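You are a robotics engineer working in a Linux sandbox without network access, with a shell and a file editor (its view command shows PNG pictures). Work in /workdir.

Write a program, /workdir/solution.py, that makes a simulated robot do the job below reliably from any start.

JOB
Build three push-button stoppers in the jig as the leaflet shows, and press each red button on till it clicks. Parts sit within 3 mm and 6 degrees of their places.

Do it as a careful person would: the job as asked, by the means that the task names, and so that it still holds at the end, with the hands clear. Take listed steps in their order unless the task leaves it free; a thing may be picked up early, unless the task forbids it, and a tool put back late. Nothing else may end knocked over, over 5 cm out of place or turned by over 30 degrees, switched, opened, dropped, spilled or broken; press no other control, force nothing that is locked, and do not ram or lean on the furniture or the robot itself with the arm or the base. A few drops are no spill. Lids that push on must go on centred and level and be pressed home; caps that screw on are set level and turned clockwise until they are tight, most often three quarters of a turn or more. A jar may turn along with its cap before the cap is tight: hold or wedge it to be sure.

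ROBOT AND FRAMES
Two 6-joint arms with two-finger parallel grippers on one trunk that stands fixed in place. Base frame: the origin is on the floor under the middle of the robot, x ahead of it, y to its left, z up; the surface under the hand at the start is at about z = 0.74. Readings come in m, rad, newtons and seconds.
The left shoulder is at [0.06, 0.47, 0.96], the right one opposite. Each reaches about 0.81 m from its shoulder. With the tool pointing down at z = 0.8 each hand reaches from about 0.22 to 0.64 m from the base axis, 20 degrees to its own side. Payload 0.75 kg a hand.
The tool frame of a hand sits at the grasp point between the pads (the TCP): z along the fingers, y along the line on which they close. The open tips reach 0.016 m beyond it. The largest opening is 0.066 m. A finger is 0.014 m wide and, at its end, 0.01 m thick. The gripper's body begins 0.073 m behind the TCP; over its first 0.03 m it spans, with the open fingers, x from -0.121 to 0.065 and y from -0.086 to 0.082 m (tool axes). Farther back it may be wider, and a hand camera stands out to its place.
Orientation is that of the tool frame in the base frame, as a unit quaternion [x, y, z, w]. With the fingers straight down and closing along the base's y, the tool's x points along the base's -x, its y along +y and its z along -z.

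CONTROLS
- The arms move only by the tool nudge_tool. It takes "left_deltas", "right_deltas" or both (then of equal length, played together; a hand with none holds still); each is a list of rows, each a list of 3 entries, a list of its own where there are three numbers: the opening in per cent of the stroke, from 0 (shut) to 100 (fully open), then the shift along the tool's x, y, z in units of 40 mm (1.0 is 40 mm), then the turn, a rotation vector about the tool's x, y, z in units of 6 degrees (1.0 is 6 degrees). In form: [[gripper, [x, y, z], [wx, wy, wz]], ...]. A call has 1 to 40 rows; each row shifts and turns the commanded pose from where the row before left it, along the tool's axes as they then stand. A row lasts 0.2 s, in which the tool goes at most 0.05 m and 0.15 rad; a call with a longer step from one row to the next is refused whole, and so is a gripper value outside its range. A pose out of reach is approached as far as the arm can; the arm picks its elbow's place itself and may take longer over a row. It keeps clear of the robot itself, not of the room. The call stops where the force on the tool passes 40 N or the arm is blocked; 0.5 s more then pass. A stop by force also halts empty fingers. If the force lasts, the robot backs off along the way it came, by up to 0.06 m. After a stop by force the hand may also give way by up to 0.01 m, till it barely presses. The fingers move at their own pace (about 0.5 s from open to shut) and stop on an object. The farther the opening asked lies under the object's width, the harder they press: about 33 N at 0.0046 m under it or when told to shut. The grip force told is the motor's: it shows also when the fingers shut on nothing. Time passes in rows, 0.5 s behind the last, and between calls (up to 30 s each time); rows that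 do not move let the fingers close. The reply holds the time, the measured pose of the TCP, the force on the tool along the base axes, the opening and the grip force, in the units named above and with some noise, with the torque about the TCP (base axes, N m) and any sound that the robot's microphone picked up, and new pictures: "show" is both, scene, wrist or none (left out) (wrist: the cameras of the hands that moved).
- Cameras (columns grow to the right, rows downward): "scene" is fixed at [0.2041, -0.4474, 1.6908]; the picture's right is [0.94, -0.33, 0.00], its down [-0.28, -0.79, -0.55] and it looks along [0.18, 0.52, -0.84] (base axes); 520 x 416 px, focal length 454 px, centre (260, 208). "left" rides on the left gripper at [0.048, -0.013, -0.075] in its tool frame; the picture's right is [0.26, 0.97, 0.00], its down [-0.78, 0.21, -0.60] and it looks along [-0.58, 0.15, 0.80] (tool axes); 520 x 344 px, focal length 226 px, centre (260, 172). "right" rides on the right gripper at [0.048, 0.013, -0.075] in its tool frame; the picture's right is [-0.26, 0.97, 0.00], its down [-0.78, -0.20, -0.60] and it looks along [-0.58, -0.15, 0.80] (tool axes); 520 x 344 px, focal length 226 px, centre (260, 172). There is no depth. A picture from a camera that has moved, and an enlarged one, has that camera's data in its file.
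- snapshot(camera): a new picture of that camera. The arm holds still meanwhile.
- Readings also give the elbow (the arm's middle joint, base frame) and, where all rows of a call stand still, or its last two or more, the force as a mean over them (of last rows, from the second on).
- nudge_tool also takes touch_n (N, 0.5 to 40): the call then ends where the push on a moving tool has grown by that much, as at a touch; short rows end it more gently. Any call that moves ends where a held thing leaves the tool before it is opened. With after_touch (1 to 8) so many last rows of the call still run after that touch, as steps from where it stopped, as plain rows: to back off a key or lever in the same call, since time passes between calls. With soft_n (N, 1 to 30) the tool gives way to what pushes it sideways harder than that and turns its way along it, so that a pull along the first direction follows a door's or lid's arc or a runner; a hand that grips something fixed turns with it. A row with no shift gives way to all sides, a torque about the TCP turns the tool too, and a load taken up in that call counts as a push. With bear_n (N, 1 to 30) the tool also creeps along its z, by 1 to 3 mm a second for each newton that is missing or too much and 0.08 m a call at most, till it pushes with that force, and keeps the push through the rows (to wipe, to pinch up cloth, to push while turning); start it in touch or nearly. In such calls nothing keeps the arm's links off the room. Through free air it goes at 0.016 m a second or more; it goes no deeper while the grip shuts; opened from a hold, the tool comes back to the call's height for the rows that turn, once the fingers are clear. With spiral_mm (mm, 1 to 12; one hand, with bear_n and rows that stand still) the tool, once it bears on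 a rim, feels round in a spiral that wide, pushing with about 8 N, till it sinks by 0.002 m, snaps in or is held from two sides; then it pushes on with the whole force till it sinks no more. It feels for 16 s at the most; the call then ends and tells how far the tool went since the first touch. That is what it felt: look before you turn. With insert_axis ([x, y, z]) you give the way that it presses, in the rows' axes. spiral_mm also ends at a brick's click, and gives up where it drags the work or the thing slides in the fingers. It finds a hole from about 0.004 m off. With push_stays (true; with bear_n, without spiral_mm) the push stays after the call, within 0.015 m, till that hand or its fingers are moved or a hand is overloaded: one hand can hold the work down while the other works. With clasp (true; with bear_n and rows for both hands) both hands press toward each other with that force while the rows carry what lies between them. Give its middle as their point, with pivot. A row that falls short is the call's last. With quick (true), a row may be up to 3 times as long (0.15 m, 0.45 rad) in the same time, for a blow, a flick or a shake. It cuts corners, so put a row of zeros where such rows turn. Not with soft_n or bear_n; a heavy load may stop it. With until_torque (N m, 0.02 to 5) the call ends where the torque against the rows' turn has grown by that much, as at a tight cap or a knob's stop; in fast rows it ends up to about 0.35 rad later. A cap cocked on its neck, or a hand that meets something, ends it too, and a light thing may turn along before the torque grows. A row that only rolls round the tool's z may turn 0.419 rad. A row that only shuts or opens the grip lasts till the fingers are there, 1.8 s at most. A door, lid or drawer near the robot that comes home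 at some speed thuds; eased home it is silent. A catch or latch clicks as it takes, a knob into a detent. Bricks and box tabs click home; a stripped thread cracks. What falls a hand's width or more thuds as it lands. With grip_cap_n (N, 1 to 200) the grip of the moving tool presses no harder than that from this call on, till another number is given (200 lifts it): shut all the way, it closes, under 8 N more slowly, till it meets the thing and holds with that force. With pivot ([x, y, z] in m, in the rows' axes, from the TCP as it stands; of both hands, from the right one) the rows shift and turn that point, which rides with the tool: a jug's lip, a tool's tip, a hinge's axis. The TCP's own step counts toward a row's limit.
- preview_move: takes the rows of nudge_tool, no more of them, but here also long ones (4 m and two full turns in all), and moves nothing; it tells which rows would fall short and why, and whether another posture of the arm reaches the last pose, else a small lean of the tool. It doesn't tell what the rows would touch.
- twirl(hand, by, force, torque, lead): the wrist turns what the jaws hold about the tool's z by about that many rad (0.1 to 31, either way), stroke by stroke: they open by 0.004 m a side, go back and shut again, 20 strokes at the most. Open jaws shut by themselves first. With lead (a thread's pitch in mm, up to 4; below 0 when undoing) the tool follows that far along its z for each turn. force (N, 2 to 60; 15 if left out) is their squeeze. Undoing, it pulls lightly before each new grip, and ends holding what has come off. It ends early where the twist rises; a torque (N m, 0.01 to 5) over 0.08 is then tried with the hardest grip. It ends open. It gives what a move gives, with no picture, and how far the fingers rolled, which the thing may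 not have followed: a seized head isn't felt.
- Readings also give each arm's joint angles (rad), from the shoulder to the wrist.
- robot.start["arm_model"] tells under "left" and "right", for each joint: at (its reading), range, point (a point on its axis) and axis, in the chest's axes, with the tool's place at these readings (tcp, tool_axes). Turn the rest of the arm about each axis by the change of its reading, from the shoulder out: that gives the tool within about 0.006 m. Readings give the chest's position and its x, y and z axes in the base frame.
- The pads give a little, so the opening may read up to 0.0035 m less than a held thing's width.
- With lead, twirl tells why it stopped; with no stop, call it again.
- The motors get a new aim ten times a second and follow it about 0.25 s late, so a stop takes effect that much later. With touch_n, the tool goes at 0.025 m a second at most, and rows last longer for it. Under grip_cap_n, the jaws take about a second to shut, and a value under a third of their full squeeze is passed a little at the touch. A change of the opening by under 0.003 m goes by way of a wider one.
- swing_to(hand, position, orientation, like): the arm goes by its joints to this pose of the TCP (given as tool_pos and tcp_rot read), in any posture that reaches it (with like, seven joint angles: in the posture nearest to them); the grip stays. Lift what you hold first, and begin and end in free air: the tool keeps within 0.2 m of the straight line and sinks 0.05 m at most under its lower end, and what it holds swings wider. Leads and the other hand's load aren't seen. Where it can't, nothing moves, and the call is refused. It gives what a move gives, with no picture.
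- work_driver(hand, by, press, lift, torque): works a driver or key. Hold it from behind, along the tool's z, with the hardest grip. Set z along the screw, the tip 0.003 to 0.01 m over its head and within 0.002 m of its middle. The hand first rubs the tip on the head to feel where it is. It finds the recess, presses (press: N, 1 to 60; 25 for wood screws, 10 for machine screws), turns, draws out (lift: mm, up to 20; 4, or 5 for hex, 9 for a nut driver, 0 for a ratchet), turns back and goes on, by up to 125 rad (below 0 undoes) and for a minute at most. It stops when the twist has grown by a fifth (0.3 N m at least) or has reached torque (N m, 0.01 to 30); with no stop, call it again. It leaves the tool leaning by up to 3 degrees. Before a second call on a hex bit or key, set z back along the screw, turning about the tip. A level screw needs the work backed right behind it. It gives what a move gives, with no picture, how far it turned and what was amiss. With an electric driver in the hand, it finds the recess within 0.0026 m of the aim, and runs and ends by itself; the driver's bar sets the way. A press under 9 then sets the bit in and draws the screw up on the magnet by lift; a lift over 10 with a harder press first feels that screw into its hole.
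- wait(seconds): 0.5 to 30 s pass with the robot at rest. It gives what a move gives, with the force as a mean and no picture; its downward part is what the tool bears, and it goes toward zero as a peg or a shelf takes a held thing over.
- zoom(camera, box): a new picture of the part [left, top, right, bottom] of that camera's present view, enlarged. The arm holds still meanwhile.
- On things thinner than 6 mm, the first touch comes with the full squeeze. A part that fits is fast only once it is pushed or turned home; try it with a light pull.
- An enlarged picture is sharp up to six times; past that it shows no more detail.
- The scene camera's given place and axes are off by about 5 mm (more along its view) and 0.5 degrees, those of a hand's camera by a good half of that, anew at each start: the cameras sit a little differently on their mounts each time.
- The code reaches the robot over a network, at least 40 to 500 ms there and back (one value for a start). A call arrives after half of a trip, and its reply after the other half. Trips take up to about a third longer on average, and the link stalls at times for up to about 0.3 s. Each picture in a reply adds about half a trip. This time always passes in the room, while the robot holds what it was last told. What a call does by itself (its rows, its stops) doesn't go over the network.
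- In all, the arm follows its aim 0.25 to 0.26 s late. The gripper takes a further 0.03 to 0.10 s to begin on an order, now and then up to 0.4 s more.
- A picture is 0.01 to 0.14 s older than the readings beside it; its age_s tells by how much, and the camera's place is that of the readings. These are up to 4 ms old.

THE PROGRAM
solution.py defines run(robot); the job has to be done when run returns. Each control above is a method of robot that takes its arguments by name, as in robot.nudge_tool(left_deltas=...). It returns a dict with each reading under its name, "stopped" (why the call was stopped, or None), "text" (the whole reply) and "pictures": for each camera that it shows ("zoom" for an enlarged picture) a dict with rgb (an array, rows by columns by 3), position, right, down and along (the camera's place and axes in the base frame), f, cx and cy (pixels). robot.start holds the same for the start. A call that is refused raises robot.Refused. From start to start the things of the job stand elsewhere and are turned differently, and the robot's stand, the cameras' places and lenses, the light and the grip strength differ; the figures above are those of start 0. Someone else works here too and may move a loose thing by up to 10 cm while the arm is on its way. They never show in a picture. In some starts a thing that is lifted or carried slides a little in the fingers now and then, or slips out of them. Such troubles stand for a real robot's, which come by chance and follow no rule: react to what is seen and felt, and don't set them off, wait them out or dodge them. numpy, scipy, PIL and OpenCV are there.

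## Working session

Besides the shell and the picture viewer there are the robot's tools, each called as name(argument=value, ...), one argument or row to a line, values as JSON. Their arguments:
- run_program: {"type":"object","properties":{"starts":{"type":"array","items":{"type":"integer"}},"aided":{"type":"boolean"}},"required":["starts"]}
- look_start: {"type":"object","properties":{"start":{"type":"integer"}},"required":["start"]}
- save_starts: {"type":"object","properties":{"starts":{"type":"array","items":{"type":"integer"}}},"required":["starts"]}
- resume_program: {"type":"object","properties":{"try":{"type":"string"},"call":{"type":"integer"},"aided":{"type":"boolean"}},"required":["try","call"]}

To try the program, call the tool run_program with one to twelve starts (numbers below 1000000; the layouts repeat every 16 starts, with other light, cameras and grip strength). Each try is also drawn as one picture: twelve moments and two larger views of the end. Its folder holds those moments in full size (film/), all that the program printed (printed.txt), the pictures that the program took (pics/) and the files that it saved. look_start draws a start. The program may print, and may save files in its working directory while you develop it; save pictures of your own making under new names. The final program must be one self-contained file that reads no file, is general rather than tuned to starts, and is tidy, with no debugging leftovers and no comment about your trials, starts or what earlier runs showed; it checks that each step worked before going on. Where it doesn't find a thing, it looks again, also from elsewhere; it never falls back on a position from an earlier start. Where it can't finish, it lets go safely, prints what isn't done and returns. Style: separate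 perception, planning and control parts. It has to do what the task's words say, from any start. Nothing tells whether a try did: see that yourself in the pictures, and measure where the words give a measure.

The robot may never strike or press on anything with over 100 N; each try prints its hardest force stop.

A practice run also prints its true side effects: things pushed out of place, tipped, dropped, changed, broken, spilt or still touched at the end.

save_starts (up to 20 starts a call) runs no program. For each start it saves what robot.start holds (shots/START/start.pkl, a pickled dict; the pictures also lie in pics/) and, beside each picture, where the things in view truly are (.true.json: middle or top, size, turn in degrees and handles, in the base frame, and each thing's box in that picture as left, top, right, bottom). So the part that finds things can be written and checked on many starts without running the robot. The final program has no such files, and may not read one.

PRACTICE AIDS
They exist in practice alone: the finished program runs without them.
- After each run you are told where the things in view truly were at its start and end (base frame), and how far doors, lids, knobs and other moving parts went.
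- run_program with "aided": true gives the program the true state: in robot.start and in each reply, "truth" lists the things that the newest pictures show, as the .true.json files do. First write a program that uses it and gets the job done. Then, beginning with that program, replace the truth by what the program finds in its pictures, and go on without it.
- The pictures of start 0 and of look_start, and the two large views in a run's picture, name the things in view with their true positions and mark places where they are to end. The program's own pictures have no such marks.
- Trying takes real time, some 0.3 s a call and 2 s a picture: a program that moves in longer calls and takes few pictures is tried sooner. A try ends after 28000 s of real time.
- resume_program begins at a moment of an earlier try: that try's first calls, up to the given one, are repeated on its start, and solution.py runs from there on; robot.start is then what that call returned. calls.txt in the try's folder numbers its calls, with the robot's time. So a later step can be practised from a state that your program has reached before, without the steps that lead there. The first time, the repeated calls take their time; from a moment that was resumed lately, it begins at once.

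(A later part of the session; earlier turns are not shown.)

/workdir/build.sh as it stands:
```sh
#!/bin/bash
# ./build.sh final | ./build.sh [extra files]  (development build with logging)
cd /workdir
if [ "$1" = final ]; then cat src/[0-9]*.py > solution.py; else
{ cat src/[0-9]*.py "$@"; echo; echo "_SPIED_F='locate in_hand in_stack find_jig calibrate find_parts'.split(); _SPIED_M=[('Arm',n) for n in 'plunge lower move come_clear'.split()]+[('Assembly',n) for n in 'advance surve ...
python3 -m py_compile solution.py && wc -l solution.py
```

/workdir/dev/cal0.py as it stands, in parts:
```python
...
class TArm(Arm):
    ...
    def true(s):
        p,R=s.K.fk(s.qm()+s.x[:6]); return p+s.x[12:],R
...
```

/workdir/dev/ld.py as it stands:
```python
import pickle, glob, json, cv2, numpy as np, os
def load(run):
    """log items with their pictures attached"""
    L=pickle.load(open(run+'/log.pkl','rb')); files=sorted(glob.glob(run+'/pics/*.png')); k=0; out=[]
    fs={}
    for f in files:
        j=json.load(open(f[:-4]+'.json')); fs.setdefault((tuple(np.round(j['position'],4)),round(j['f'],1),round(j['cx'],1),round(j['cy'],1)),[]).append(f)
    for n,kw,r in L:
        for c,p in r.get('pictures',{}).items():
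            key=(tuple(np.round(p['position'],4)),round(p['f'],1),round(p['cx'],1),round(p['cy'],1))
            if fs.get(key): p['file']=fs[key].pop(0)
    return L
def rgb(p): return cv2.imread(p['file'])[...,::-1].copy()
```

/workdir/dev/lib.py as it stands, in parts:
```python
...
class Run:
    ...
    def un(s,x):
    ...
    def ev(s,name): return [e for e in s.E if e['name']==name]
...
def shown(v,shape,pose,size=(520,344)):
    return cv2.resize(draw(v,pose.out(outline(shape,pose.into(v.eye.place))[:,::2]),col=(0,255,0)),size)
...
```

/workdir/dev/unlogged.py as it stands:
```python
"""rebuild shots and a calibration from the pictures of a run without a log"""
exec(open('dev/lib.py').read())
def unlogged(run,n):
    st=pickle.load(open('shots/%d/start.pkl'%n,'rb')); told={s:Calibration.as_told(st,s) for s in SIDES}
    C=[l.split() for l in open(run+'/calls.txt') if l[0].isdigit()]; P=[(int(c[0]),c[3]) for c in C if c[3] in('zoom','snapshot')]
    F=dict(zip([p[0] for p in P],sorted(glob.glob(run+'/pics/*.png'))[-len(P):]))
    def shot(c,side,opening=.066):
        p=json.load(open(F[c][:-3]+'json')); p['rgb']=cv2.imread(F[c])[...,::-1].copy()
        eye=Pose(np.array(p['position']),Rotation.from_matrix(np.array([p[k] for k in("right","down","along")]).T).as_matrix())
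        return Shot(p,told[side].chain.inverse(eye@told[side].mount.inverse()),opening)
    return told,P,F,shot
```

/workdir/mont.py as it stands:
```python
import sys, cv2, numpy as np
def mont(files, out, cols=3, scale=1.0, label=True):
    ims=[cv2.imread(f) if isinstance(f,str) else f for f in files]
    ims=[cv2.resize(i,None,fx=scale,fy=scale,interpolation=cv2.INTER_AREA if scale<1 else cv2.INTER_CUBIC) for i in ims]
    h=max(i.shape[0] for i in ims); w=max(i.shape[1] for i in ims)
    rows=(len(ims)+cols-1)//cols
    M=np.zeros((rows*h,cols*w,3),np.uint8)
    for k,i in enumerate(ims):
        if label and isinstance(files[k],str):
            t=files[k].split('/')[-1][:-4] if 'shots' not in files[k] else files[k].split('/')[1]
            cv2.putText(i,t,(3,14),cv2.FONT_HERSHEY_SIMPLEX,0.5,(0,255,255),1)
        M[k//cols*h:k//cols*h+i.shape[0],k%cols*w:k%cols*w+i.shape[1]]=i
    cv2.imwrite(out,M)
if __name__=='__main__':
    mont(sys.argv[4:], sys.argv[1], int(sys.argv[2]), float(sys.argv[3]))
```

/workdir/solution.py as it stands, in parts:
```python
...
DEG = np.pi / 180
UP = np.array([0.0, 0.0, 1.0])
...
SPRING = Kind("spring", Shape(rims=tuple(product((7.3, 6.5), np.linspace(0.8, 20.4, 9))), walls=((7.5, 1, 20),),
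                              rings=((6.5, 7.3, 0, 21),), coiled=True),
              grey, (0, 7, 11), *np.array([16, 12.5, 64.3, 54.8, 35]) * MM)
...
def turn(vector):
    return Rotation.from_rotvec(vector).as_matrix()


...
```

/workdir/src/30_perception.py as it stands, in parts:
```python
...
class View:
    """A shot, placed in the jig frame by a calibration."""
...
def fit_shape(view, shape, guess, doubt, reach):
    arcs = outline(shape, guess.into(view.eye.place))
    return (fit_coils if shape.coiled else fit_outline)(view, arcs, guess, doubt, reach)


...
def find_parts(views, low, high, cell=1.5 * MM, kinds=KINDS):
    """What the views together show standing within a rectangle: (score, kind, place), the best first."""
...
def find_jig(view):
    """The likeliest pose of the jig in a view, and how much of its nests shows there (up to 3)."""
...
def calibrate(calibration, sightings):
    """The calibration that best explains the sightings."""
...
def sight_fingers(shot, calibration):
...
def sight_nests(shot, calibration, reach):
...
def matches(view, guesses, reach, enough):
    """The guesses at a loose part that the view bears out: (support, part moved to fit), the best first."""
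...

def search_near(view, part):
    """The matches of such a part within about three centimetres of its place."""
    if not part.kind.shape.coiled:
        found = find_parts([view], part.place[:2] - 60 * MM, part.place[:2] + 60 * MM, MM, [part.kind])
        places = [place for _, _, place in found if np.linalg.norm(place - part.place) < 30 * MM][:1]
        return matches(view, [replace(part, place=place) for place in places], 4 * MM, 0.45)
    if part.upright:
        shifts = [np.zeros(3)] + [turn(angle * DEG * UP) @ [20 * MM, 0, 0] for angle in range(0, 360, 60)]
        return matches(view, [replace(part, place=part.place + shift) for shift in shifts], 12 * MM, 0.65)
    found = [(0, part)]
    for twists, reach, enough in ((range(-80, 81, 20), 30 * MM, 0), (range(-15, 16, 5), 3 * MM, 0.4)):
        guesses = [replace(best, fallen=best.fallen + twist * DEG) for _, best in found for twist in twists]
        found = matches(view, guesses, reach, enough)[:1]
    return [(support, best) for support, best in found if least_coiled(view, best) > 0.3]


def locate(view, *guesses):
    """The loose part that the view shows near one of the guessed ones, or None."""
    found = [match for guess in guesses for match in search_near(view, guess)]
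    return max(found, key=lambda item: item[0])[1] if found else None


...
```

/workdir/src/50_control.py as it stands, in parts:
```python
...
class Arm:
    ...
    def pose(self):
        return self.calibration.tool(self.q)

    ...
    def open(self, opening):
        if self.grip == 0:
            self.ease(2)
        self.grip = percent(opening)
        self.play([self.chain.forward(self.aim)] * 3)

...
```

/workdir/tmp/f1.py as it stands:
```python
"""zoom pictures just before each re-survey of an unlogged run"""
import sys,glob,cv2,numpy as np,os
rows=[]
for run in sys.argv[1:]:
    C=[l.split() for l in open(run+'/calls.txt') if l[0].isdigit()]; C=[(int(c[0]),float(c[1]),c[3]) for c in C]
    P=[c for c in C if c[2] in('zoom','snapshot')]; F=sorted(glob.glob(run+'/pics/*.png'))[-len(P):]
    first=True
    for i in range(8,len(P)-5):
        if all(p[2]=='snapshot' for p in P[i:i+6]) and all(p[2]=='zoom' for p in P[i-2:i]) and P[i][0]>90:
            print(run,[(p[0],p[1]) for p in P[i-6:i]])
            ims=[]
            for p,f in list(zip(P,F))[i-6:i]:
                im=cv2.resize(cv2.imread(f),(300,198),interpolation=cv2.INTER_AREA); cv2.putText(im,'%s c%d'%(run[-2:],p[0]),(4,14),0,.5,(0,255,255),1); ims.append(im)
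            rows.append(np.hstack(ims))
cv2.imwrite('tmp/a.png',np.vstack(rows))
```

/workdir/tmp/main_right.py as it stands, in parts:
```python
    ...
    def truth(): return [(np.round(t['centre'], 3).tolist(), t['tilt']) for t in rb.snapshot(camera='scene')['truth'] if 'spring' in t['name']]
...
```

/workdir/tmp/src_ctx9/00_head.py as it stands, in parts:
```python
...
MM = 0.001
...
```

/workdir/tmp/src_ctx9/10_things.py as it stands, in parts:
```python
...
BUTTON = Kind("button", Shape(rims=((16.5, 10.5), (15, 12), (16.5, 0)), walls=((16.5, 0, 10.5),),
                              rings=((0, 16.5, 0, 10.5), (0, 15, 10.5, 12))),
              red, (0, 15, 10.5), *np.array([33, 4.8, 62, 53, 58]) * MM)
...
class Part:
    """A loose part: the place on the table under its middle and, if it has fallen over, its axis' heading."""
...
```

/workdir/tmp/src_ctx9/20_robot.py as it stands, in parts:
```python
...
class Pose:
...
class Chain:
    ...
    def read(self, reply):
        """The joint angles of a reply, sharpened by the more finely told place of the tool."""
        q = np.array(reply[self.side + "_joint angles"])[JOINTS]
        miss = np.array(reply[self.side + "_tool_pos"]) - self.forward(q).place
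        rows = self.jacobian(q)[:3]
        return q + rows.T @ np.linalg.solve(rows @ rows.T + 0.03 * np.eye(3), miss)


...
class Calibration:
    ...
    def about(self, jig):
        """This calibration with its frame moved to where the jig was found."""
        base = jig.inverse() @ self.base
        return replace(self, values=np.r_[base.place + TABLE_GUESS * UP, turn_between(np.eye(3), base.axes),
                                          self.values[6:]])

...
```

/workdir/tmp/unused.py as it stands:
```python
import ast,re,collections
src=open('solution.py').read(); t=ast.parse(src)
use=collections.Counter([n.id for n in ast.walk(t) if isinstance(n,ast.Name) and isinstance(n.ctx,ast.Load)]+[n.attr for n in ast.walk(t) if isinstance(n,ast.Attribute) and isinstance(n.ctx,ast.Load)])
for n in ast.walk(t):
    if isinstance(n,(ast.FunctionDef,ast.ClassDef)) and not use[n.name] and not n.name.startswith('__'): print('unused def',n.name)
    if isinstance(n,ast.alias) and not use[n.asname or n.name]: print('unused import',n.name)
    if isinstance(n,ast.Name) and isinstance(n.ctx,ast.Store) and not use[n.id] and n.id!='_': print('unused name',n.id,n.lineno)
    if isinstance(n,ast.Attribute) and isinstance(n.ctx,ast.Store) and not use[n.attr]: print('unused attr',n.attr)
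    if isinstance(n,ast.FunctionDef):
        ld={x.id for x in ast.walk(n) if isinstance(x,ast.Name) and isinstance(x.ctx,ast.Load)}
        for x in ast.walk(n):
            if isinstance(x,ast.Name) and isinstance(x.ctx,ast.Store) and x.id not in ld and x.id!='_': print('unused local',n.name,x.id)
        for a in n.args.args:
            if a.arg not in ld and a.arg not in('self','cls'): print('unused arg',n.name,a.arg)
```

```bash
cd /workdir; cat >> dev/unlogged.py <<'E'
def recal(told,P,F,shot,side):
    Q=[p for p in P if side in os.path.basename(F[p[0]]) or (p[1]=='zoom' and side in os.path.basename(F[P[min(P.index(p)+1,len(P)-1)][0]]))]
    z=[p for p in Q if p[1]=='zoom'][0]; i=P.index(z)
    G=sight_fingers(shot(z[0],side),told[side]); c=calibrate(told[side],G); sh=shot(P[i+1][0],side)
    sc,jig=find_jig(View(sh,c)); c=c.about(jig); S=G+sight_nests(sh,c,.008); c=calibrate(c,S); T=[]
    for p in P[i+2:i+9]:
        if side not in os.path.basename(F[p[0]]): break
        T.append(shot(p[0],side)); S+=sight_nests(T[-1],c,.014); c=calibrate(c,S)
    return calibrate(c,G+sum((sight_nests(s,c,.003) for s in T),[]))
E
ls runs/052_start160/pics | head -30 | tr '\n' ' '
cat > tmp/u3.py <<'E'
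exec(open('dev/unlogged.py').read())
told,P,F,shot=unlogged('runs/052_start160',160); side='right'; c=recal(told,P,F,shot,side)
print((c.values/c.DOUBT).round(1))
J=np.array([.44,.04,0]); true=np.array([.351,-.161,0])-J
v=View(shot(458,side,.049),c); part=Part(BUTTON,true)
found=find_parts([v],true[:2]-.06,true[:2]+.06,MM,[BUTTON]); print([(round(s,2),(p-true)*1e3) for s,k,p in found])
ims=[shown(v,BUTTON.shape,part.pose)]
r=locate(v,part); print(r and (r.place-true)*1e3)
if r: ims.append(shown(v,BUTTON.shape,r.pose))
for s,k,p in found[:3]:
    f=fit_shape(v,BUTTON.shape,Pose(p),[.004,.004,.001,.005,.005,.005],.004); print('fit',f.support,f.seen,(f.pose.place-true)*1e3)
f=fit_shape(v,BUTTON.shape,Pose(true),[.004,.004,.001,.005,.005,.005],.004); print('fit from true',f.support,f.seen,(f.pose.place-true)*1e3)
cv2.imwrite('tmp/a.png',np.hstack(ims))
E
python3 tmp/u3.py
```

```text
000_left.json 000_left.png 000_right.json 000_right.png 000_scene.json 000_scene.png 009_zoom.json 009_zoom.png 010_left.json 010_left.png 013_left.json 013_left.png 017_left.json 017_left.png 021_left.json 021_left.png 025_left.json 025_left.png 029_left.json 029_left.png 031_left.json 031_left.png 035_left.json 035_left.png 041_zoom.json 041_zoom.png 042_right.json 042_right.png 045_right.json 045_right.png [-1.4 -0.1 -0.  -0.   0.  -0.   0.2 -0.7  0.6  0.5  1.  -1.   1.8  1.9 -1.   0.1  0.4  0.6]
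[(np.float64(0.15), array([ -4., -16.,   0.]))]
None
fit 0.3783783783783784 1.0 [ -3.52 -17.07   0.99]
fit from true 0.26666666666666666 1.0 [-0.07  0.36 -0.04]
```

View /workdir/tmp/a.png

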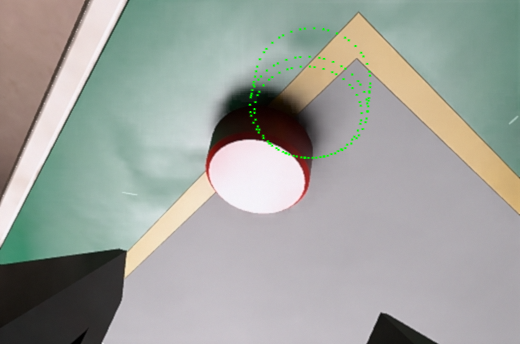

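```bash
cd /workdir; sed -i "s/side='right'/side='left'/" tmp/u3.py; python3 tmp/u3.py
```

```text
[-1.5 -0.1 -0.   0.2  0.   0.   0.   0.2 -0.1  0.3 -0.1  0.8 -0.2  0.2  0.  -0.  -0.1 -0.7]
[(np.float64(0.15), array([-5.,  9.,  0.]))]
[-3.87  7.02  0.02]
fit 0.4594594594594595 1.0 [-3.87  7.02  0.02]
fit from true 1.0 1.0 [ 1.5  -2.26  1.13]
```

View /workdir/tmp/a.png

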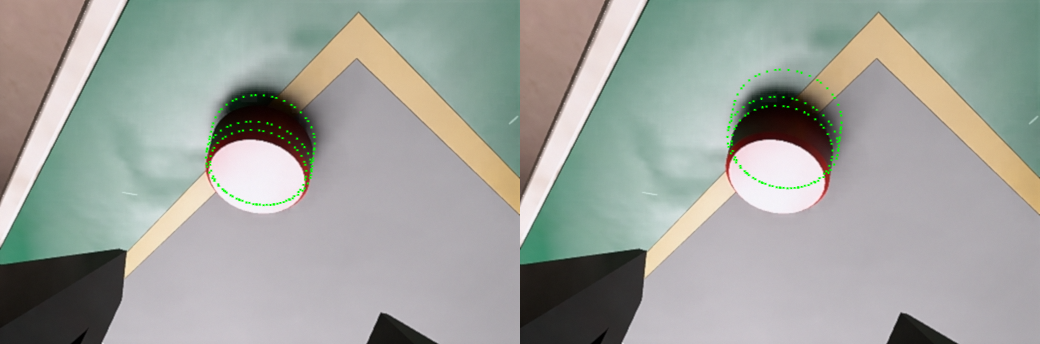

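```bash
cd /workdir; ls runs/*/events.pkl | wc -l; for d in $(ls runs/*/events.pkl | xargs -n1 dirname); do n=$(ls $d/pics 2>/dev/null | wc -l); [ $n -gt 50 ] && echo -n "$d "; done; echo; python3 - <<'E'
exec(open('dev/lib.py').read())
R=Run('runs/038_start80'); import collections; print(collections.Counter(e['name'] for e in R.E))
e=R.ev('locate')[0]; print(e.keys(), [type(R.un(a)) for a in e['args']], R.un(e['out']))
E
nproc
```

```text
89
runs/030_start43 runs/030_start46 runs/030_start47 runs/030_start48 runs/030_start49 runs/030_start50 runs/030_start51 runs/030_start59 runs/032_start1 runs/032_start10 runs/032_start13 runs/032_start3 runs/032_start30 runs/032_start6 runs/033_start1 runs/033_start10 runs/033_start13 runs/033_start3 runs/033_start30 runs/033_start6 runs/034_start1 runs/034_start10 runs/034_start13 runs/034_start3 runs/034_start30 runs/034_start6 runs/035_start10 runs/035_start12 runs/035_start18 runs/035_start21 runs/035_start3 runs/035_start8 runs/037_start64 runs/037_start70 runs/037_start71 runs/037_start72 runs/037_start73 runs/037_start74 runs/037_start75 runs/037_start78 runs/038_start73 runs/038_start78 runs/038_start80 runs/038_start81 runs/038_start82 runs/038_start83 runs/038_start84 runs/038_start85 runs/038_start86 runs/038_start87 
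Counter({'move': 217, 'in_hand': 45, 'plunge': 31, 'locate': 25, 'find_parts': 19, 'calibrate': 18, 'advance': 17, 'carry_out': 17, 'pick': 17, 'grasp': 16, 'put': 15, 'enter': 15, 'settle': 15, 'lower': 12, 'inspect': 12, 'in_stack': 12, 'look_closely': 6, 'come_clear': 4, 'survey': 3, 'find_jig': 2, 'study_nests': 2})
dict_keys(['name', 'call', 'args', 'kw', 'out', 'end']) [<class '__main__.View'>, <class '__main__.Part'>, <class '__main__.Part'>] Part(kind=Kind(name='spring', shape=Shape(rims=((7.3, np.float64(0.8)), (7.3, np.float64(3.25)), (7.3, np.float64(5.699999999999999)), (7.3, np.float64(8.15)), (7.3, np.float64(10.6)), (7.3, np.float64(13.049999999999999)), (7.3, np.float64(15.5)), (7.3, np.float64(17.95)), (7.3, np.float64(20.4)), (6.5, np.float64(0.8)), (6.5, np.float64(3.25)), (6.5, np.float64(5.699999999999999)), (6.5, np.float64(8.15)), (6.5, np.float64(10.6)), (6.5, np.float64(13.049999999999999)), (6.5, np.float64(15.5)), (6.5, np.float64(17.95)), (6.5, np.float64(20.4))), walls=((7.5, 1, 20),), rings=((6.5, 7.3, 0, 21),), coiled=True), colour=<function grey at 0x7f6d5b8bc5e0>, face=(0, 7, 11), width=np.float64(0.016), grip=np.float64(0.0125), entry=np.float64(0.0643), release=np.float64(0.0548), seat=np.float64(0.035)), place=array([-0.04, -0.28,  0.  ]), fallen=None)
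2
```

```bash
cd /workdir; python3 - <<'E'
p='src/30_perception.py'; s=open(p).read()
old='''        return matches(view, [replace(part, place=place) for place in places], 4 * MM, 0.45)
'''
new='''        guesses = [replace(part, place=place) for place in places]
        close = matches(view, guesses, 4 * MM, 0.45)
        if close and close[0][0] > 0.75:
            return close
        # Glare on a part's top draws the search by colour off toward its flank.
        return close + matches(view, [moved for guess in guesses for moved in ringed(guess, 9 * MM)], 5 * MM, 0.7)
'''
assert s.count(old)==1; s=s.replace(old,new)
old='''        shifts = [np.zeros(3)] + [turn(angle * DEG * UP) @ [20 * MM, 0, 0] for angle in range(0, 360, 60)]
        return matches(view, [replace(part, place=part.place + shift) for shift in shifts], 12 * MM, 0.65)
'''
new='''        return matches(view, [part] + ringed(part, 20 * MM), 12 * MM, 0.65)
'''
assert s.count(old)==1; s=s.replace(old,new)
old='''def search_near(view, part):
'''
new='''def ringed(part, radius):
    """Guesses at the part on a ring about its place."""
    return [replace(part, place=part.place + turn(angle * DEG * UP) @ [radius, 0, 0]) for angle in range(0, 360, 60)]


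'''+old
assert s.count(old)==1; s=s.replace(old,new)
open(p,'w').write(s)
E
python3 tmp/u3.py | sed -n 3p
cat > tmp/u4.py <<'E'
exec(open('dev/lib.py').read())
def old_near(view,part):
    found = find_parts([view], part.place[:2] - 60 * MM, part.place[:2] + 60 * MM, MM, [part.kind])
    places = [place for _, _, place in found if np.linalg.norm(place - part.place) < 30 * MM][:1]
    return matches(view, [replace(part, place=place) for place in places], 4 * MM, 0.45)
n=0; sup=[]; ims=[]
for run in sys.argv[1:]:
    R=Run(run)
    for e in R.ev('locate'):
        part=R.un(e['args'][1])
        if not isinstance(part,Part) or part.kind is SPRING: continue
        v=R.un(e['args'][0]); n+=1
        a=old_near(v,part); sup.append(a[0][0] if a else 0)
        if sup[-1]>.75: continue
        b=max(search_near(v,part),key=lambda m:m[0],default=None)
        try: T=[t for t,_ in R.truth(e['call']-1,part.kind)+R.truth(e['call'],part.kind)]
        except Exception: T=[]
        err=lambda m: None if not m else (round(m[0],2),round(min([np.linalg.norm((m[1].place-t)[:2]) for t in T],default=np.nan)*1e3,1))
        print(run[5:],e['call'],part.kind.name,'old',err(a[0] if a else None),'new',err(b),'shift',round(np.linalg.norm(a[0][1].place-b[1].place)*1e3,1) if a and b else '-')
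print(n,'looks; support percentiles',np.percentile(sup,[5,10,25,50]))
E
(python3 tmp/u4.py runs/030_* runs/035_* > tmp/o1.txt 2>&1 &  python3 tmp/u4.py runs/037_* runs/038_* > tmp/o2.txt 2>&1; wait); cat tmp/o1.txt tmp/o2.txt | sed 's/np.float64//g' | grep -v "old None new None" | tail -70; grep -c "old None new None" tmp/o1.txt tmp/o2.txt
```

```text
[ 1.5  -2.26  1.13]
035_start12 237 valve old ((0.71), (0.8)) new ((0.71), (0.8)) shift 0.0
035_start12 372 body old ((0.72), (1.0)) new ((0.72), (1.0)) shift 0.0
75 looks; support percentiles [0.77 0.79 0.84 0.89]
037_start73 124 valve old ((0.67), (5.4)) new ((0.67), (5.4)) shift 0.0
037_start73 350 body old ((0.68), (5.8)) new ((0.68), (5.8)) shift 0.0
037_start73 446 body old ((0.72), (0.4)) new ((0.72), (0.4)) shift 0.0
038_start78 255 body old ((0.74), (1.1)) new ((0.74), (1.1)) shift 0.0
038_start80 445 button old ((0.46), (12.9)) new ((1.0), (1.5)) shift 12.0
038_start80 481 button old None new ((1.0), (1.5)) shift -
241 looks; support percentiles [0.75 0.8  0.84 0.89]
tmp/o1.txt:0
tmp/o2.txt:6
```

```bash
cd /workdir; python3 - <<'E'
p='src/30_perception.py'; s=open(p).read()
a=s.index('def search_near(view, part):'); b=s.index('    if part.upright:\n        return matches(view, [part] + ringed')
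s=s[:a]+'''def search_by_colour(view, part):
    """The matches at the best patch of a part's colour, or around it: glare on the top draws it to the flank."""
    found = find_parts([view], part.place[:2] - 60 * MM, part.place[:2] + 60 * MM, MM, [part.kind])
    places = [place for _, _, place in found if np.linalg.norm(place - part.place) < 30 * MM]
    if not places:
        return []
    guess = replace(part, place=places[0])
    close = matches(view, [guess], 4 * MM, 0.45)
    if any(support > 0.75 for support, _ in close):
        return close
    return close + matches(view, ringed(guess, 9 * MM), 5 * MM, 0.7)


def search_near(view, part):
    """The matches of such a part within about three centimetres of its place."""
    if not part.kind.shape.coiled:
        return search_by_colour(view, part)
'''+s[b:]
open(p,'w').write(s)
E
python3 tmp/u3.py | sed -n 3p; python3 tmp/u4.py runs/038_start80 | sed 's/np.float64//g'
./build.sh final; python3 tmp/unused.py; awk 'length>120' solution.py; diff tmp/final_052.py solution.py; cp solution.py tmp/final_053.py
```

```text
[ 1.5  -2.26  1.13]
038_start80 445 button old ((0.46), (12.9)) new ((1.0), (1.5)) shift 12.0
038_start80 481 button old None new ((1.0), (1.5)) shift -
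038_start80 484 button old None new None shift -
16 looks; support percentiles [0.   0.23 0.79 0.89]
1619 solution.py
unused arg black b
unused def run
734a735,752
> def ringed(part, radius):
>     """Guesses at the part on a ring about its place."""
>     return [replace(part, place=part.place + turn(angle * DEG * UP) @ [radius, 0, 0]) for angle in range(0, 360, 60)]
> 
> 
> def search_by_colour(view, part):
>     """The matches at the best patch of a part's colour, or around it: glare on the top draws it to the flank."""
>     found = find_parts([view], part.place[:2] - 60 * MM, part.place[:2] + 60 * MM, MM, [part.kind])
>     places = [place for _, _, place in found if np.linalg.norm(place - part.place) < 30 * MM]
>     if not places:
>         return []
>     guess = replace(part, place=places[0])
>     close = matches(view, [guess], 4 * MM, 0.45)
>     if any(support > 0.75 for support, _ in close):
>         return close
>     return close + matches(view, ringed(guess, 9 * MM), 5 * MM, 0.7)
> 
> 
738,740c756
<         found = find_parts([view], part.place[:2] - 60 * MM, part.place[:2] + 60 * MM, MM, [part.kind])
<         places = [place for _, _, place in found if np.linalg.norm(place - part.place) < 30 * MM][:1]
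<         return matches(view, [replace(part, place=place) for place in places], 4 * MM, 0.45)
---
>         return search_by_colour(view, part)
742,743c758
<         shifts = [np.zeros(3)] + [turn(angle * DEG * UP) @ [20 * MM, 0, 0] for angle in range(0, 360, 60)]
<         return matches(view, [replace(part, place=part.place + shift) for shift in shifts], 12 * MM, 0.65)
---
>         return matches(view, [part] + ringed(part, 20 * MM), 12 * MM, 0.65)
```

run_program(
  starts=[163,164,165,166,167,168,169,170,171,172,173,176],
)

```text
start 163: the program ran to its end; ended at 785 s after 430 calls; force stops 0; side effects: none; picture: runs/054_start163/film.png
truly, at the start (base frame, m): stopper valve middle [0.268, 0.215, 0.765], turned 121.0 degrees; valve seal middle [0.328, 0.319, 0.746], turned 58.0 degrees; stopper body middle [0.5, 0.028, 0.76], turned 75.0 degrees; button spring middle [0.294, -0.188, 0.751], turned 165.0 degrees; stopper valve middle [0.613, 0.359, 0.765], turned 157.0 degrees; valve seal middle [0.491, 0.178, 0.746], turned 65.0 degrees; stopper body middle [0.442, -0.154, 0.76], turned -104.0 degrees; button spring middle [0.444, -0.236, 0.751], turned 160.0 degrees; stopper valve middle [0.336, 0.476, 0.765], turned 36.0 degrees; valve seal middle [0.413, 0.247, 0.746], turned 101.0 degrees; stopper body middle [0.316, 0.123, 0.76], turned 111.0 degrees; button spring middle [0.261, -0.078, 0.751], turned 163.0 degrees; push button middle [0.569, -0.127, 0.746], turned -152.0 degrees; push button middle [0.299, 0.039, 0.746], turned 120.0 degrees; push button middle [0.367, -0.243, 0.746], turned 77.0 degrees
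truly, at the end (base frame, m): stopper body middle [0.39, 0.04, 0.781], turned 67.0 degrees; valve seal middle [0.39, -0.046, 0.764], turned 41.0 degrees; stopper body middle [0.39, -0.046, 0.781], turned -91.0 degrees; stopper body middle [0.39, 0.125, 0.781], turned 119.0 degrees; button spring middle [0.389, 0.126, 0.786], turned 142.0 degrees; push button middle [0.39, 0.04, 0.804], turned -129.0 degrees; push button middle [0.39, 0.125, 0.804], turned 120.0 degrees; push button middle [0.39, -0.045, 0.804], turned 92.0 degrees; ribbed pressure screw middle [0.325, 0.615, 0.753], turned -90.0 degrees; blue handled key middle [0.54, 0.595, 0.779], turned 0.0 degrees; screw base middle [0.37, 0.74, 0.758], turned -90.0 degrees; silvered liner middle [0.54, 0.73, 0.829], turned 90.0 degrees
All three stoppers are built and clicked.

start 164: the program ran to its end; ended at 797 s after 465 calls; force stops 0; side effects: none; picture: runs/054_start164/film.png
truly, at the start (base frame, m): stopper valve middle [0.468, 0.397, 0.765], turned 146.0 degrees; valve seal middle [0.345, 0.375, 0.746], turned 78.0 degrees; stopper body middle [0.567, 0.15, 0.76], turned 161.0 degrees; button spring middle [0.341, -0.124, 0.751], turned 4.0 degrees; stopper valve middle [0.33, 0.459, 0.765], turned 148.0 degrees; valve seal middle [0.466, 0.481, 0.746], turned -170.0 degrees; stopper body middle [0.296, 0.251, 0.76], turned -79.0 degrees; button spring middle [0.498, 0.104, 0.751], turned 30.0 degrees; stopper valve middle [0.296, 0.043, 0.765], turned 53.0 degrees; valve seal middle [0.306, 0.118, 0.746], turned 24.0 degrees; stopper body middle [0.524, -0.082, 0.76], turned 151.0 degrees; button spring middle [0.296, -0.101, 0.751], turned -128.0 degrees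; push button middle [0.543, 0.033, 0.746], turned 128.0 degrees; push button middle [0.482, 0.21, 0.746], turned -53.0 degrees; push button middle [0.406, -0.08, 0.746], turned 5.0 degrees
truly, at the end (base frame, m): stopper body middle [0.39, 0.225, 0.781], turned 156.0 degrees; stopper body middle [0.39, 0.14, 0.781], turned -81.0 degrees; stopper body middle [0.39, 0.056, 0.781], turned 169.0 degrees; button spring middle [0.389, 0.225, 0.786], turned -83.0 degrees; push button middle [0.391, 0.14, 0.804], turned 125.0 degrees; push button middle [0.39, 0.225, 0.804], turned -58.0 degrees; push button middle [0.39, 0.056, 0.804], turned 24.0 degrees; ribbed pressure screw middle [0.325, 0.715, 0.753], turned -90.0 degrees; blue handled key middle [0.54, 0.695, 0.779], turned 0.0 degrees; screw base middle [0.37, 0.84, 0.758], turned -90.0 degrees; silvered liner middle [0.54, 0.83, 0.829], turned 90.0 degrees
Setback: there is no button in the fingers.
All three stoppers are built and clicked.

start 165: the program ran to its end; ended at 934 s after 493 calls; force stops 0; side effects: none; picture: runs/054_start165/film.png
truly, at the start (base frame, m): stopper valve middle [0.379, 0.394, 0.765], turned 59.0 degrees; valve seal middle [0.304, 0.271, 0.746], turned -29.0 degrees; stopper body middle [0.302, 0.137, 0.76], turned -74.0 degrees; button spring middle [0.344, -0.23, 0.751], turned 162.0 degrees; stopper valve middle [0.406, 0.292, 0.765], turned -106.0 degrees; valve seal middle [0.458, 0.448, 0.746], turned -72.0 degrees; stopper body middle [0.509, 0.082, 0.76], turned -156.0 degrees; button spring middle [0.629, -0.085, 0.751], turned 160.0 degrees; stopper valve middle [0.596, 0.501, 0.765], turned -175.0 degrees; valve seal middle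 [0.672, 0.26, 0.746], turned -169.0 degrees; stopper body middle [0.553, -0.067, 0.76], turned -177.0 degrees; button spring middle [0.442, -0.195, 0.751], turned -9.0 degrees; push button middle [0.329, -0.151, 0.746], turned -159.0 degrees; push button middle [0.393, -0.127, 0.746], turned -174.0 degrees; push button middle [0.315, 0.061, 0.746], turned 83.0 degrees
truly, at the end (base frame, m): stopper body middle [0.39, 0.09, 0.781], turned -98.0 degrees; stopper valve middle [0.39, 0.175, 0.779], turned -120.0 degrees; valve seal middle [0.389, 0.175, 0.764], turned -110.0 degrees; stopper body middle [0.389, 0.175, 0.781], turned -149.0 degrees; button spring middle [0.389, 0.176, 0.786], turned -135.0 degrees; stopper valve middle [0.39, 0.09, 0.779], turned 140.0 degrees; stopper body middle [0.39, 0.005, 0.781], turned -161.0 degrees; push button middle [0.389, 0.005, 0.804], turned -154.0 degrees; push button middle [0.39, 0.09, 0.804], turned -128.0 degrees; push button middle [0.39, 0.175, 0.804], turned 56.0 degrees; ribbed pressure screw middle [0.325, 0.665, 0.753], turned -90.0 degrees; blue handled key middle [0.54, 0.645, 0.779], turned 0.0 degrees; screw base middle [0.37, 0.79, 0.758], turned -90.0 degrees; silvered liner middle [0.54, 0.78, 0.829], turned 90.0 degrees
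Setback: a valve is not where it was.
All three stoppers are built and clicked.

start 166: the program ran to its end; ended at 719 s after 422 calls; force stops 0; side effects: none; picture: runs/054_start166/film.png
truly, at the start (base frame, m): stopper valve middle [0.423, 0.26, 0.765], turned -169.0 degrees; valve seal middle [0.468, 0.187, 0.746], turned 84.0 degrees; stopper body middle [0.551, 0.039, 0.76], turned 84.0 degrees; button spring middle [0.617, -0.225, 0.751], turned 176.0 degrees; stopper valve middle [0.34, 0.158, 0.765], turned -149.0 degrees; valve seal middle [0.345, -0.026, 0.746], turned -59.0 degrees; stopper body middle [0.565, -0.055, 0.76], turned -130.0 degrees; button spring middle [0.562, -0.301, 0.751], turned 14.0 degrees; stopper valve middle [0.441, 0.346, 0.765], turned -70.0 degrees; valve seal middle [0.591, 0.138, 0.746], turned -45.0 degrees; stopper body middle [0.583, -0.16, 0.76], turned 7.0 degrees; button spring middle [0.468, -0.252, 0.751], turned -69.0 degrees; push button middle [0.502, -0.177, 0.746], turned 27.0 degrees; push button middle [0.41, -0.313, 0.746], turned 161.0 degrees; push button middle [0.376, -0.14, 0.746], turned 155.0 degrees
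truly, at the end (base frame, m): valve seal middle [0.44, 0.075, 0.764], turned 73.0 degrees; stopper body middle [0.44, 0.076, 0.781], turned 79.0 degrees; button spring middle [0.44, 0.074, 0.786], turned -154.0 degrees; stopper body middle [0.44, -0.095, 0.781], turned -124.0 degrees; button spring middle [0.439, -0.011, 0.786], turned 46.0 degrees; stopper valve middle [0.441, 0.075, 0.779], turned -98.0 degrees; valve seal middle [0.44, -0.011, 0.764], turned -80.0 degrees; stopper body middle [0.439, -0.011, 0.781], turned 27.0 degrees; push button middle [0.44, -0.01, 0.804], turned 89.0 degrees; push button middle [0.44, -0.094, 0.804], turned -178.0 degrees; push button middle [0.441, 0.075, 0.804], turned -163.0 degrees; screw base middle [0.42, 0.69, 0.758], turned -90.0 degrees; blue handled key middle [0.59, 0.545, 0.779], turned 0.0 degrees; silvered liner middle [0.59, 0.68, 0.829], turned 90.0 degrees; leaflet middle [0.792, -0.014, 0.873], turned -75.0 degrees; parts block middle [0.352, 0.88, 0.746], turned -90.0 degrees
All three stoppers are built and clicked.

start 167: the program ran to its end; ended at 801 s after 475 calls; force stops 0; side effects: none; picture: runs/054_start167/film.png
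truly, at the start (base frame, m): stopper valve middle [0.609, -0.07, 0.765], turned -98.0 degrees; valve seal middle [0.307, 0.2, 0.746], turned 70.0 degrees; stopper body middle [0.493, -0.102, 0.76], turned -73.0 degrees; button spring middle [0.492, -0.167, 0.751], turned 7.0 degrees; stopper valve middle [0.341, 0.117, 0.765], turned -83.0 degrees; valve seal middle [0.419, 0.198, 0.746], turned 75.0 degrees; stopper body middle [0.311, -0.186, 0.76], turned -85.0 degrees; button spring middle [0.546, -0.213, 0.751], turned 172.0 degrees; stopper valve middle [0.291, -0.01, 0.765], turned -134.0 degrees; valve seal middle [0.6, 0.2, 0.746], turned 27.0 degrees; stopper body middle [0.481, -0.391, 0.76], turned -133.0 degrees; button spring middle [0.582, -0.496, 0.751], turned 159.0 degrees; push button middle [0.593, -0.174, 0.746], turned 82.0 degrees; push button middle [0.319, -0.452, 0.746], turned -152.0 degrees; push button middle [0.286, -0.312, 0.746], turned 158.0 degrees; leaflet middle [0.77, -0.264, 0.873], turned -97.0 degrees
truly, at the end (base frame, m): stopper valve middle [0.39, -0.159, 0.779], turned -37.0 degrees; stopper body middle [0.39, -0.246, 0.781], turned -79.0 degrees; button spring middle [0.391, -0.074, 0.786], turned 23.0 degrees; valve seal middle [0.39, -0.246, 0.764], turned 26.0 degrees; stopper body middle [0.391, -0.075, 0.781], turned -52.0 degrees; valve seal middle [0.39, -0.075, 0.764], turned -2.0 degrees; stopper body middle [0.39, -0.159, 0.781], turned -100.0 degrees; push button middle [0.39, -0.075, 0.804], turned 106.0 degrees; push button middle [0.39, -0.159, 0.804], turned -113.0 degrees; push button middle [0.39, -0.246, 0.804], turned 158.0 degrees; screw base middle [0.37, 0.54, 0.758], turned -90.0 degrees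; ribbed pressure screw middle [0.325, 0.415, 0.753], turned -90.0 degrees; silvered liner middle [0.54, 0.53, 0.829], turned 90.0 degrees; parts block middle [0.302, 0.73, 0.746], turned -90.0 degrees; blue handled key middle [0.54, 0.395, 0.779], turned 0.0 degrees
All three stoppers are built and clicked.

start 168: the program ran to its end; ended at 713 s after 422 calls; force stops 0; side effects: none; picture: runs/054_start168/film.png
truly, at the start (base frame, m): stopper valve middle [0.299, 0.336, 0.765], turned -7.0 degrees; valve seal middle [0.543, 0.416, 0.746], turned -176.0 degrees; stopper body middle [0.272, 0.14, 0.76], turned 150.0 degrees; button spring middle [0.312, 0.037, 0.751], turned 153.0 degrees; stopper valve middle [0.455, 0.241, 0.765], turned 17.0 degrees; valve seal middle [0.494, 0.009, 0.746], turned 49.0 degrees; stopper body middle [0.597, -0.145, 0.76], turned -12.0 degrees; button spring middle [0.28, -0.262, 0.751], turned 179.0 degrees; stopper valve middle [0.487, 0.099, 0.765], turned -102.0 degrees; valve seal middle [0.453, 0.309, 0.746], turned 84.0 degrees; stopper body middle [0.585, 0.032, 0.76], turned 179.0 degrees; button spring middle [0.579, -0.025, 0.751], turned 164.0 degrees; push button middle [0.386, -0.327, 0.746], turned -42.0 degrees; push button middle [0.343, -0.171, 0.746], turned -71.0 degrees; push button middle [0.546, -0.259, 0.746], turned -101.0 degrees; leaflet middle [0.764, -0.051, 0.873], turned -95.0 degrees
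truly, at the end (base frame, m): valve seal middle [0.39, 0.039, 0.764], turned 141.0 degrees; stopper body middle [0.39, 0.126, 0.781], turned 146.0 degrees; stopper body middle [0.389, 0.04, 0.781], turned 16.0 degrees; valve seal middle [0.389, 0.126, 0.764], turned 60.0 degrees; stopper body middle [0.39, -0.045, 0.781], turned 164.0 degrees; button spring middle [0.391, 0.125, 0.786], turned -176.0 degrees; push button middle [0.39, -0.045, 0.804], turned -13.0 degrees; push button middle [0.39, 0.04, 0.804], turned -58.0 degrees; push button middle [0.39, 0.126, 0.804], turned -94.0 degrees; ribbed pressure screw middle [0.325, 0.615, 0.753], turned -90.0 degrees; blue handled key middle [0.54, 0.595, 0.779], turned 0.0 degrees; screw base middle [0.37, 0.74, 0.758], turned -90.0 degrees; silvered liner middle [0.54, 0.73, 0.829], turned 90.0 degrees
All three stoppers are built and clicked.

start 169: the program ran to its end; ended at 850 s after 455 calls; force stops 0; side effects: none; picture: runs/054_start169/film.png
truly, at the start (base frame, m): stopper valve middle [0.478, 0.144, 0.765], turned -2.0 degrees; valve seal middle [0.54, 0.254, 0.746], turned -32.0 degrees; stopper body middle [0.584, -0.245, 0.76], turned 99.0 degrees; button spring middle [0.359, 0.001, 0.751], turned -14.0 degrees; stopper valve middle [0.377, 0.127, 0.765], turned -26.0 degrees; valve seal middle [0.455, 0.259, 0.746], turned -10.0 degrees; stopper body middle [0.55, 0.094, 0.76], turned 92.0 degrees; button spring middle [0.611, -0.069, 0.751], turned 162.0 degrees; stopper valve middle [0.534, -0.088, 0.765], turned 102.0 degrees; valve seal middle [0.372, 0.268, 0.746], turned 51.0 degrees; stopper body middle [0.39, -0.251, 0.76], turned 5.0 degrees; button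 spring middle [0.449, -0.255, 0.751], turned 79.0 degrees; push button middle [0.35, -0.329, 0.746], turned -164.0 degrees; push button middle [0.409, -0.417, 0.746], turned 39.0 degrees; push button middle [0.603, -0.125, 0.746], turned 106.0 degrees
truly, at the end (base frame, m): stopper valve middle [0.441, -0.059, 0.779], turned -19.0 degrees; valve seal middle [0.44, -0.059, 0.764], turned -77.0 degrees; stopper body middle [0.44, -0.06, 0.781], turned 124.0 degrees; valve seal middle [0.44, -0.145, 0.764], turned -60.0 degrees; stopper body middle [0.439, 0.025, 0.781], turned 78.0 degrees; button spring middle [0.441, 0.025, 0.786], turned 178.0 degrees; stopper body middle [0.441, -0.145, 0.781], turned 12.0 degrees; push button middle [0.441, -0.145, 0.804], turned -150.0 degrees; push button middle [0.441, -0.059, 0.804], turned 78.0 degrees; push button middle [0.44, 0.025, 0.804], turned 127.0 degrees; ribbed pressure screw middle [0.375, 0.515, 0.753], turned -90.0 degrees; screw base middle [0.42, 0.64, 0.758], turned -90.0 degrees; silvered liner middle [0.59, 0.63, 0.829], turned 90.0 degrees; blue handled key middle [0.59, 0.495, 0.779], turned 0.0 degrees
All three stoppers are built and clicked.

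start 170: the program ran to its end; ended at 780 s after 439 calls; force stops 0; side effects: none; picture: runs/054_start170/film.png
truly, at the start (base frame, m): stopper valve middle [0.341, 0.061, 0.765], turned -159.0 degrees; valve seal middle [0.529, 0.181, 0.746], turned 81.0 degrees; stopper body middle [0.568, 0.055, 0.76], turned 98.0 degrees; button spring middle [0.487, -0.272, 0.751], turned -69.0 degrees; stopper valve middle [0.444, 0.187, 0.765], turned -99.0 degrees; valve seal middle [0.343, -0.019, 0.746], turned 165.0 degrees; stopper body middle [0.633, 0.203, 0.76], turned 48.0 degrees; button spring middle [0.333, -0.181, 0.751], turned 178.0 degrees; stopper valve middle [0.486, 0.368, 0.765], turned -110.0 degrees; valve seal middle [0.344, 0.212, 0.746], turned -91.0 degrees; stopper body middle [0.535, -0.172, 0.76], turned 64.0 degrees; button spring middle [0.62, -0.133, 0.751], turned -136.0 degrees; push button middle [0.562, -0.09, 0.746], turned 85.0 degrees; push button middle [0.458, -0.364, 0.746], turned 7.0 degrees; push button middle [0.414, -0.205, 0.746], turned 35.0 degrees
truly, at the end (base frame, m): valve seal middle [0.439, -0.01, 0.764], turned 61.0 degrees; stopper body middle [0.441, 0.075, 0.781], turned 92.0 degrees; stopper body middle [0.439, -0.01, 0.781], turned 20.0 degrees; stopper valve middle [0.441, 0.076, 0.779], turned -144.0 degrees; stopper body middle [0.44, -0.095, 0.781], turned 76.0 degrees; button spring middle [0.442, 0.075, 0.786], turned -115.0 degrees; push button middle [0.441, 0.076, 0.804], turned 88.0 degrees; push button middle [0.44, -0.095, 0.804], turned 37.0 degrees; push button middle [0.439, -0.01, 0.804], turned 48.0 degrees; ribbed pressure screw middle [0.375, 0.565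, 0.753], turned -90.0 degrees; screw base middle [0.42, 0.69, 0.758], turned -90.0 degrees; blue handled key middle [0.59, 0.545, 0.779], turned 0.0 degrees; silvered liner middle [0.59, 0.68, 0.829], turned 90.0 degrees
All three stoppers are built and clicked.

start 171: the program ran to its end; ended at 753 s after 428 calls; force stops 0; side effects: none; picture: runs/054_start171/film.png
truly, at the start (base frame, m): stopper valve middle [0.541, 0.138, 0.765], turned 98.0 degrees; valve seal middle [0.446, 0.271, 0.746], turned -103.0 degrees; stopper body middle [0.64, 0.105, 0.76], turned -45.0 degrees; button spring middle [0.375, -0.257, 0.751], turned 173.0 degrees; stopper valve middle [0.333, -0.041, 0.765], turned -99.0 degrees; valve seal middle [0.356, 0.216, 0.746], turned -44.0 degrees; stopper body middle [0.607, -0.315, 0.76], turned 146.0 degrees; button spring middle [0.362, -0.114, 0.751], turned -172.0 degrees; stopper valve middle [0.588, 0.221, 0.765], turned 26.0 degrees; valve seal middle [0.515, -0.033, 0.746], turned 36.0 degrees; stopper body middle [0.586, -0.123, 0.76], turned -34.0 degrees; button spring middle [0.418, -0.35, 0.751], turned 169.0 degrees; push button middle [0.423, -0.258, 0.746], turned -37.0 degrees; push button middle [0.342, -0.207, 0.746], turned 122.0 degrees; push button middle [0.348, -0.365, 0.746], turned -105.0 degrees
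truly, at the end (base frame, m): stopper valve middle [0.441, 0.026, 0.779], turned 82.0 degrees; valve seal middle [0.44, -0.061, 0.764], turned -99.0 degrees; stopper body middle [0.44, 0.026, 0.781], turned -66.0 degrees; stopper body middle [0.44, -0.061, 0.781], turned 178.0 degrees; button spring middle [0.441, 0.025, 0.786], turned -139.0 degrees; stopper body middle [0.44, -0.145, 0.781], turned -26.0 degrees; push button middle [0.441, 0.026, 0.804], turned -14.0 degrees; push button middle [0.44, -0.061, 0.804], turned 126.0 degrees; push button middle [0.441, -0.145, 0.804], turned -85.0 degrees; screw base middle [0.42, 0.64, 0.758], turned -90.0 degrees; silvered liner middle [0.59, 0.63, 0.829], turned 90.0 degrees; blue handled key middle [0.59, 0.495, 0.779], turned 0.0 degrees
All three stoppers are built and clicked.

start 172: the program ran to its end; ended at 789 s after 438 calls; force stops 0; side effects: none; picture: runs/054_start172/film.png
truly, at the start (base frame, m): stopper valve middle [0.335, 0.158, 0.765], turned 62.0 degrees; valve seal middle [0.376, 0.361, 0.746], turned -42.0 degrees; stopper body middle [0.481, 0.254, 0.76], turned 124.0 degrees; button spring middle [0.544, -0.076, 0.751], turned 87.0 degrees; stopper valve middle [0.31, 0.062, 0.765], turned -63.0 degrees; valve seal middle [0.436, 0.139, 0.746], turned -19.0 degrees; stopper body middle [0.514, 0.04, 0.76], turned 107.0 degrees; button spring middle [0.286, -0.146, 0.751], turned -155.0 degrees; stopper valve middle [0.533, 0.132, 0.765], turned 4.0 degrees; valve seal middle [0.252, 0.338, 0.746], turned -148.0 degrees; stopper body middle [0.547, -0.254, 0.76], turned 1.0 degrees; button spring middle [0.397, -0.327, 0.751], turned -68.0 degrees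; push button middle [0.583, -0.414, 0.746], turned -132.0 degrees; push button middle [0.521, -0.129, 0.746], turned 18.0 degrees; push button middle [0.449, -0.24, 0.746], turned -135.0 degrees
truly, at the end (base frame, m): stopper body middle [0.391, 0.025, 0.781], turned 98.0 degrees; button spring middle [0.39, 0.025, 0.786], turned 101.0 degrees; valve seal middle [0.391, -0.06, 0.764], turned -35.0 degrees; stopper body middle [0.39, -0.059, 0.781], turned 92.0 degrees; stopper valve middle [0.391, -0.06, 0.779], turned -18.0 degrees; stopper body middle [0.391, -0.145, 0.781], turned 21.0 degrees; push button middle [0.391, -0.06, 0.804], turned -87.0 degrees; push button middle [0.391, 0.025, 0.804], turned 38.0 degrees; push button middle [0.391, -0.145, 0.804], turned -151.0 degrees; ribbed pressure screw middle [0.325, 0.515, 0.753], turned -90.0 degrees; screw base middle [0.37, 0.64, 0.758], turned -90.0 degrees; silvered liner middle [0.54, 0.63, 0.829], turned 90.0 degrees; blue handled key middle [0.54, 0.495, 0.779], turned 0.0 degrees; parts block middle [0.302, 0.83, 0.746], turned -90.0 degrees
All three stoppers are built and clicked.

start 173: the program ran to its end; ended at 725 s after 436 calls; force stops 0; side effects: none; picture: runs/054_start173/film.png
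truly, at the start (base frame, m): stopper valve middle [0.421, 0.362, 0.765], turned -53.0 degrees; valve seal middle [0.402, 0.286, 0.746], turned 0.0 degrees; stopper body middle [0.51, 0.058, 0.76], turned -33.0 degrees; button spring middle [0.459, -0.169, 0.751], turned -173.0 degrees; stopper valve middle [0.351, 0.195, 0.765], turned 163.0 degrees; valve seal middle [0.293, 0.107, 0.746], turned 140.0 degrees; stopper body middle [0.336, -0.286, 0.76], turned 59.0 degrees; button spring middle [0.509, -0.185, 0.751], turned 51.0 degrees; stopper valve middle [0.279, 0.191, 0.765], turned -84.0 degrees; valve seal middle [0.483, -0.035, 0.746], turned -83.0 degrees; stopper body middle [0.297, -0.124, 0.76], turned 51.0 degrees; button spring middle [0.475, -0.305, 0.751], turned -43.0 degrees; push button middle [0.291, 0.028, 0.746], turned 119.0 degrees; push button middle [0.422, -0.258, 0.746], turned 6.0 degrees; push button middle [0.596, -0.32, 0.746], turned 1.0 degrees
truly, at the end (base frame, m): stopper valve middle [0.391, -0.145, 0.779], turned 172.0 degrees; stopper body middle [0.39, 0.024, 0.781], turned -44.0 degrees; stopper body middle [0.39, -0.146, 0.781], turned 71.0 degrees; stopper body middle [0.39, -0.061, 0.781], turned 63.0 degrees; button spring middle [0.389, 0.024, 0.786], turned -9.0 degrees; push button middle [0.39, 0.024, 0.804], turned 113.0 degrees; push button middle [0.391, -0.145, 0.804], turned 21.0 degrees; push button middle [0.39, -0.061, 0.804], turned 38.0 degrees; screw base middle [0.37, 0.64, 0.758], turned -90.0 degrees; silvered liner middle [0.54, 0.63, 0.829], turned 90.0 degrees; blue handled key middle [0.54, 0.495, 0.779], turned 0.0 degrees; leaflet middle [0.737, -0.043, 0.873], turned -100.0 degrees
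All three stoppers are built and clicked.

start 176: the program ran to its end; ended at 739 s after 426 calls; force stops 0; side effects: none; picture: runs/054_start176/film.png
truly, at the start (base frame, m): stopper valve middle [0.337, 0.426, 0.765], turned 36.0 degrees; valve seal middle [0.517, 0.176, 0.746], turned -111.0 degrees; stopper body middle [0.41, 0.278, 0.76], turned 9.0 degrees; button spring middle [0.396, -0.154, 0.751], turned -143.0 degrees; stopper valve middle [0.608, 0.211, 0.765], turned -72.0 degrees; valve seal middle [0.664, 0.324, 0.746], turned 94.0 degrees; stopper body middle [0.345, -0.078, 0.76], turned -3.0 degrees; button spring middle [0.558, -0.066, 0.751], turned 16.0 degrees; stopper valve middle [0.603, 0.054, 0.765], turned 33.0 degrees; valve seal middle [0.494, 0.297, 0.746], turned -173.0 degrees; stopper body middle [0.623, -0.222, 0.76], turned 177.0 degrees; button spring middle [0.394, -0.239, 0.751], turned -16.0 degrees; push button middle [0.351, -0.161, 0.746], turned -99.0 degrees; push button middle [0.461, -0.225, 0.746], turned 172.0 degrees; push button middle [0.474, -0.301, 0.746], turned -73.0 degrees; ribbed pressure screw middle [0.375, 0.615, 0.753], turned -90.0 degrees
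truly, at the end (base frame, m): valve seal middle [0.44, 0.04, 0.764], turned -159.0 degrees; stopper body middle [0.441, 0.126, 0.781], turned -5.0 degrees; stopper valve middle [0.44, 0.041, 0.779], turned -96.0 degrees; stopper body middle [0.44, 0.04, 0.781], turned 9.0 degrees; button spring middle [0.44, 0.125, 0.786], turned 19.0 degrees; valve seal middle [0.44, 0.126, 0.764], turned 166.0 degrees; stopper body middle [0.44, -0.046, 0.781], turned -160.0 degrees; push button middle [0.441, 0.125, 0.804], turned -46.0 degrees; push button middle [0.44, 0.041, 0.804], turned -166.0 degrees; push button middle [0.44, -0.045, 0.804], turned -47.0 degrees; ribbed pressure screw middle [0.375, 0.615, 0.753], turned -90.0 degrees; screw base middle [0.42, 0.74, 0.758], turned -90.0 degrees; blue handled key middle [0.59, 0.595, 0.779], turned 0.0 degrees; silvered liner middle [0.59, 0.73, 0.829], turned 90.0 degrees
All three stoppers are built and clicked.
```

```bash
cd /workdir; python3 tmp/f1.py runs/054_start164 runs/054_start165
```

```text
runs/054_start164 [(355, 594.6), (359, 608.1), (364, 614.4), (368, 619.3), (371, 622.2), (378, 639.2)]
runs/054_start165 [(83, 198.9), (85, 204.6), (87, 211.6), (91, 228.2), (94, 233.1), (98, 245.3)]
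```

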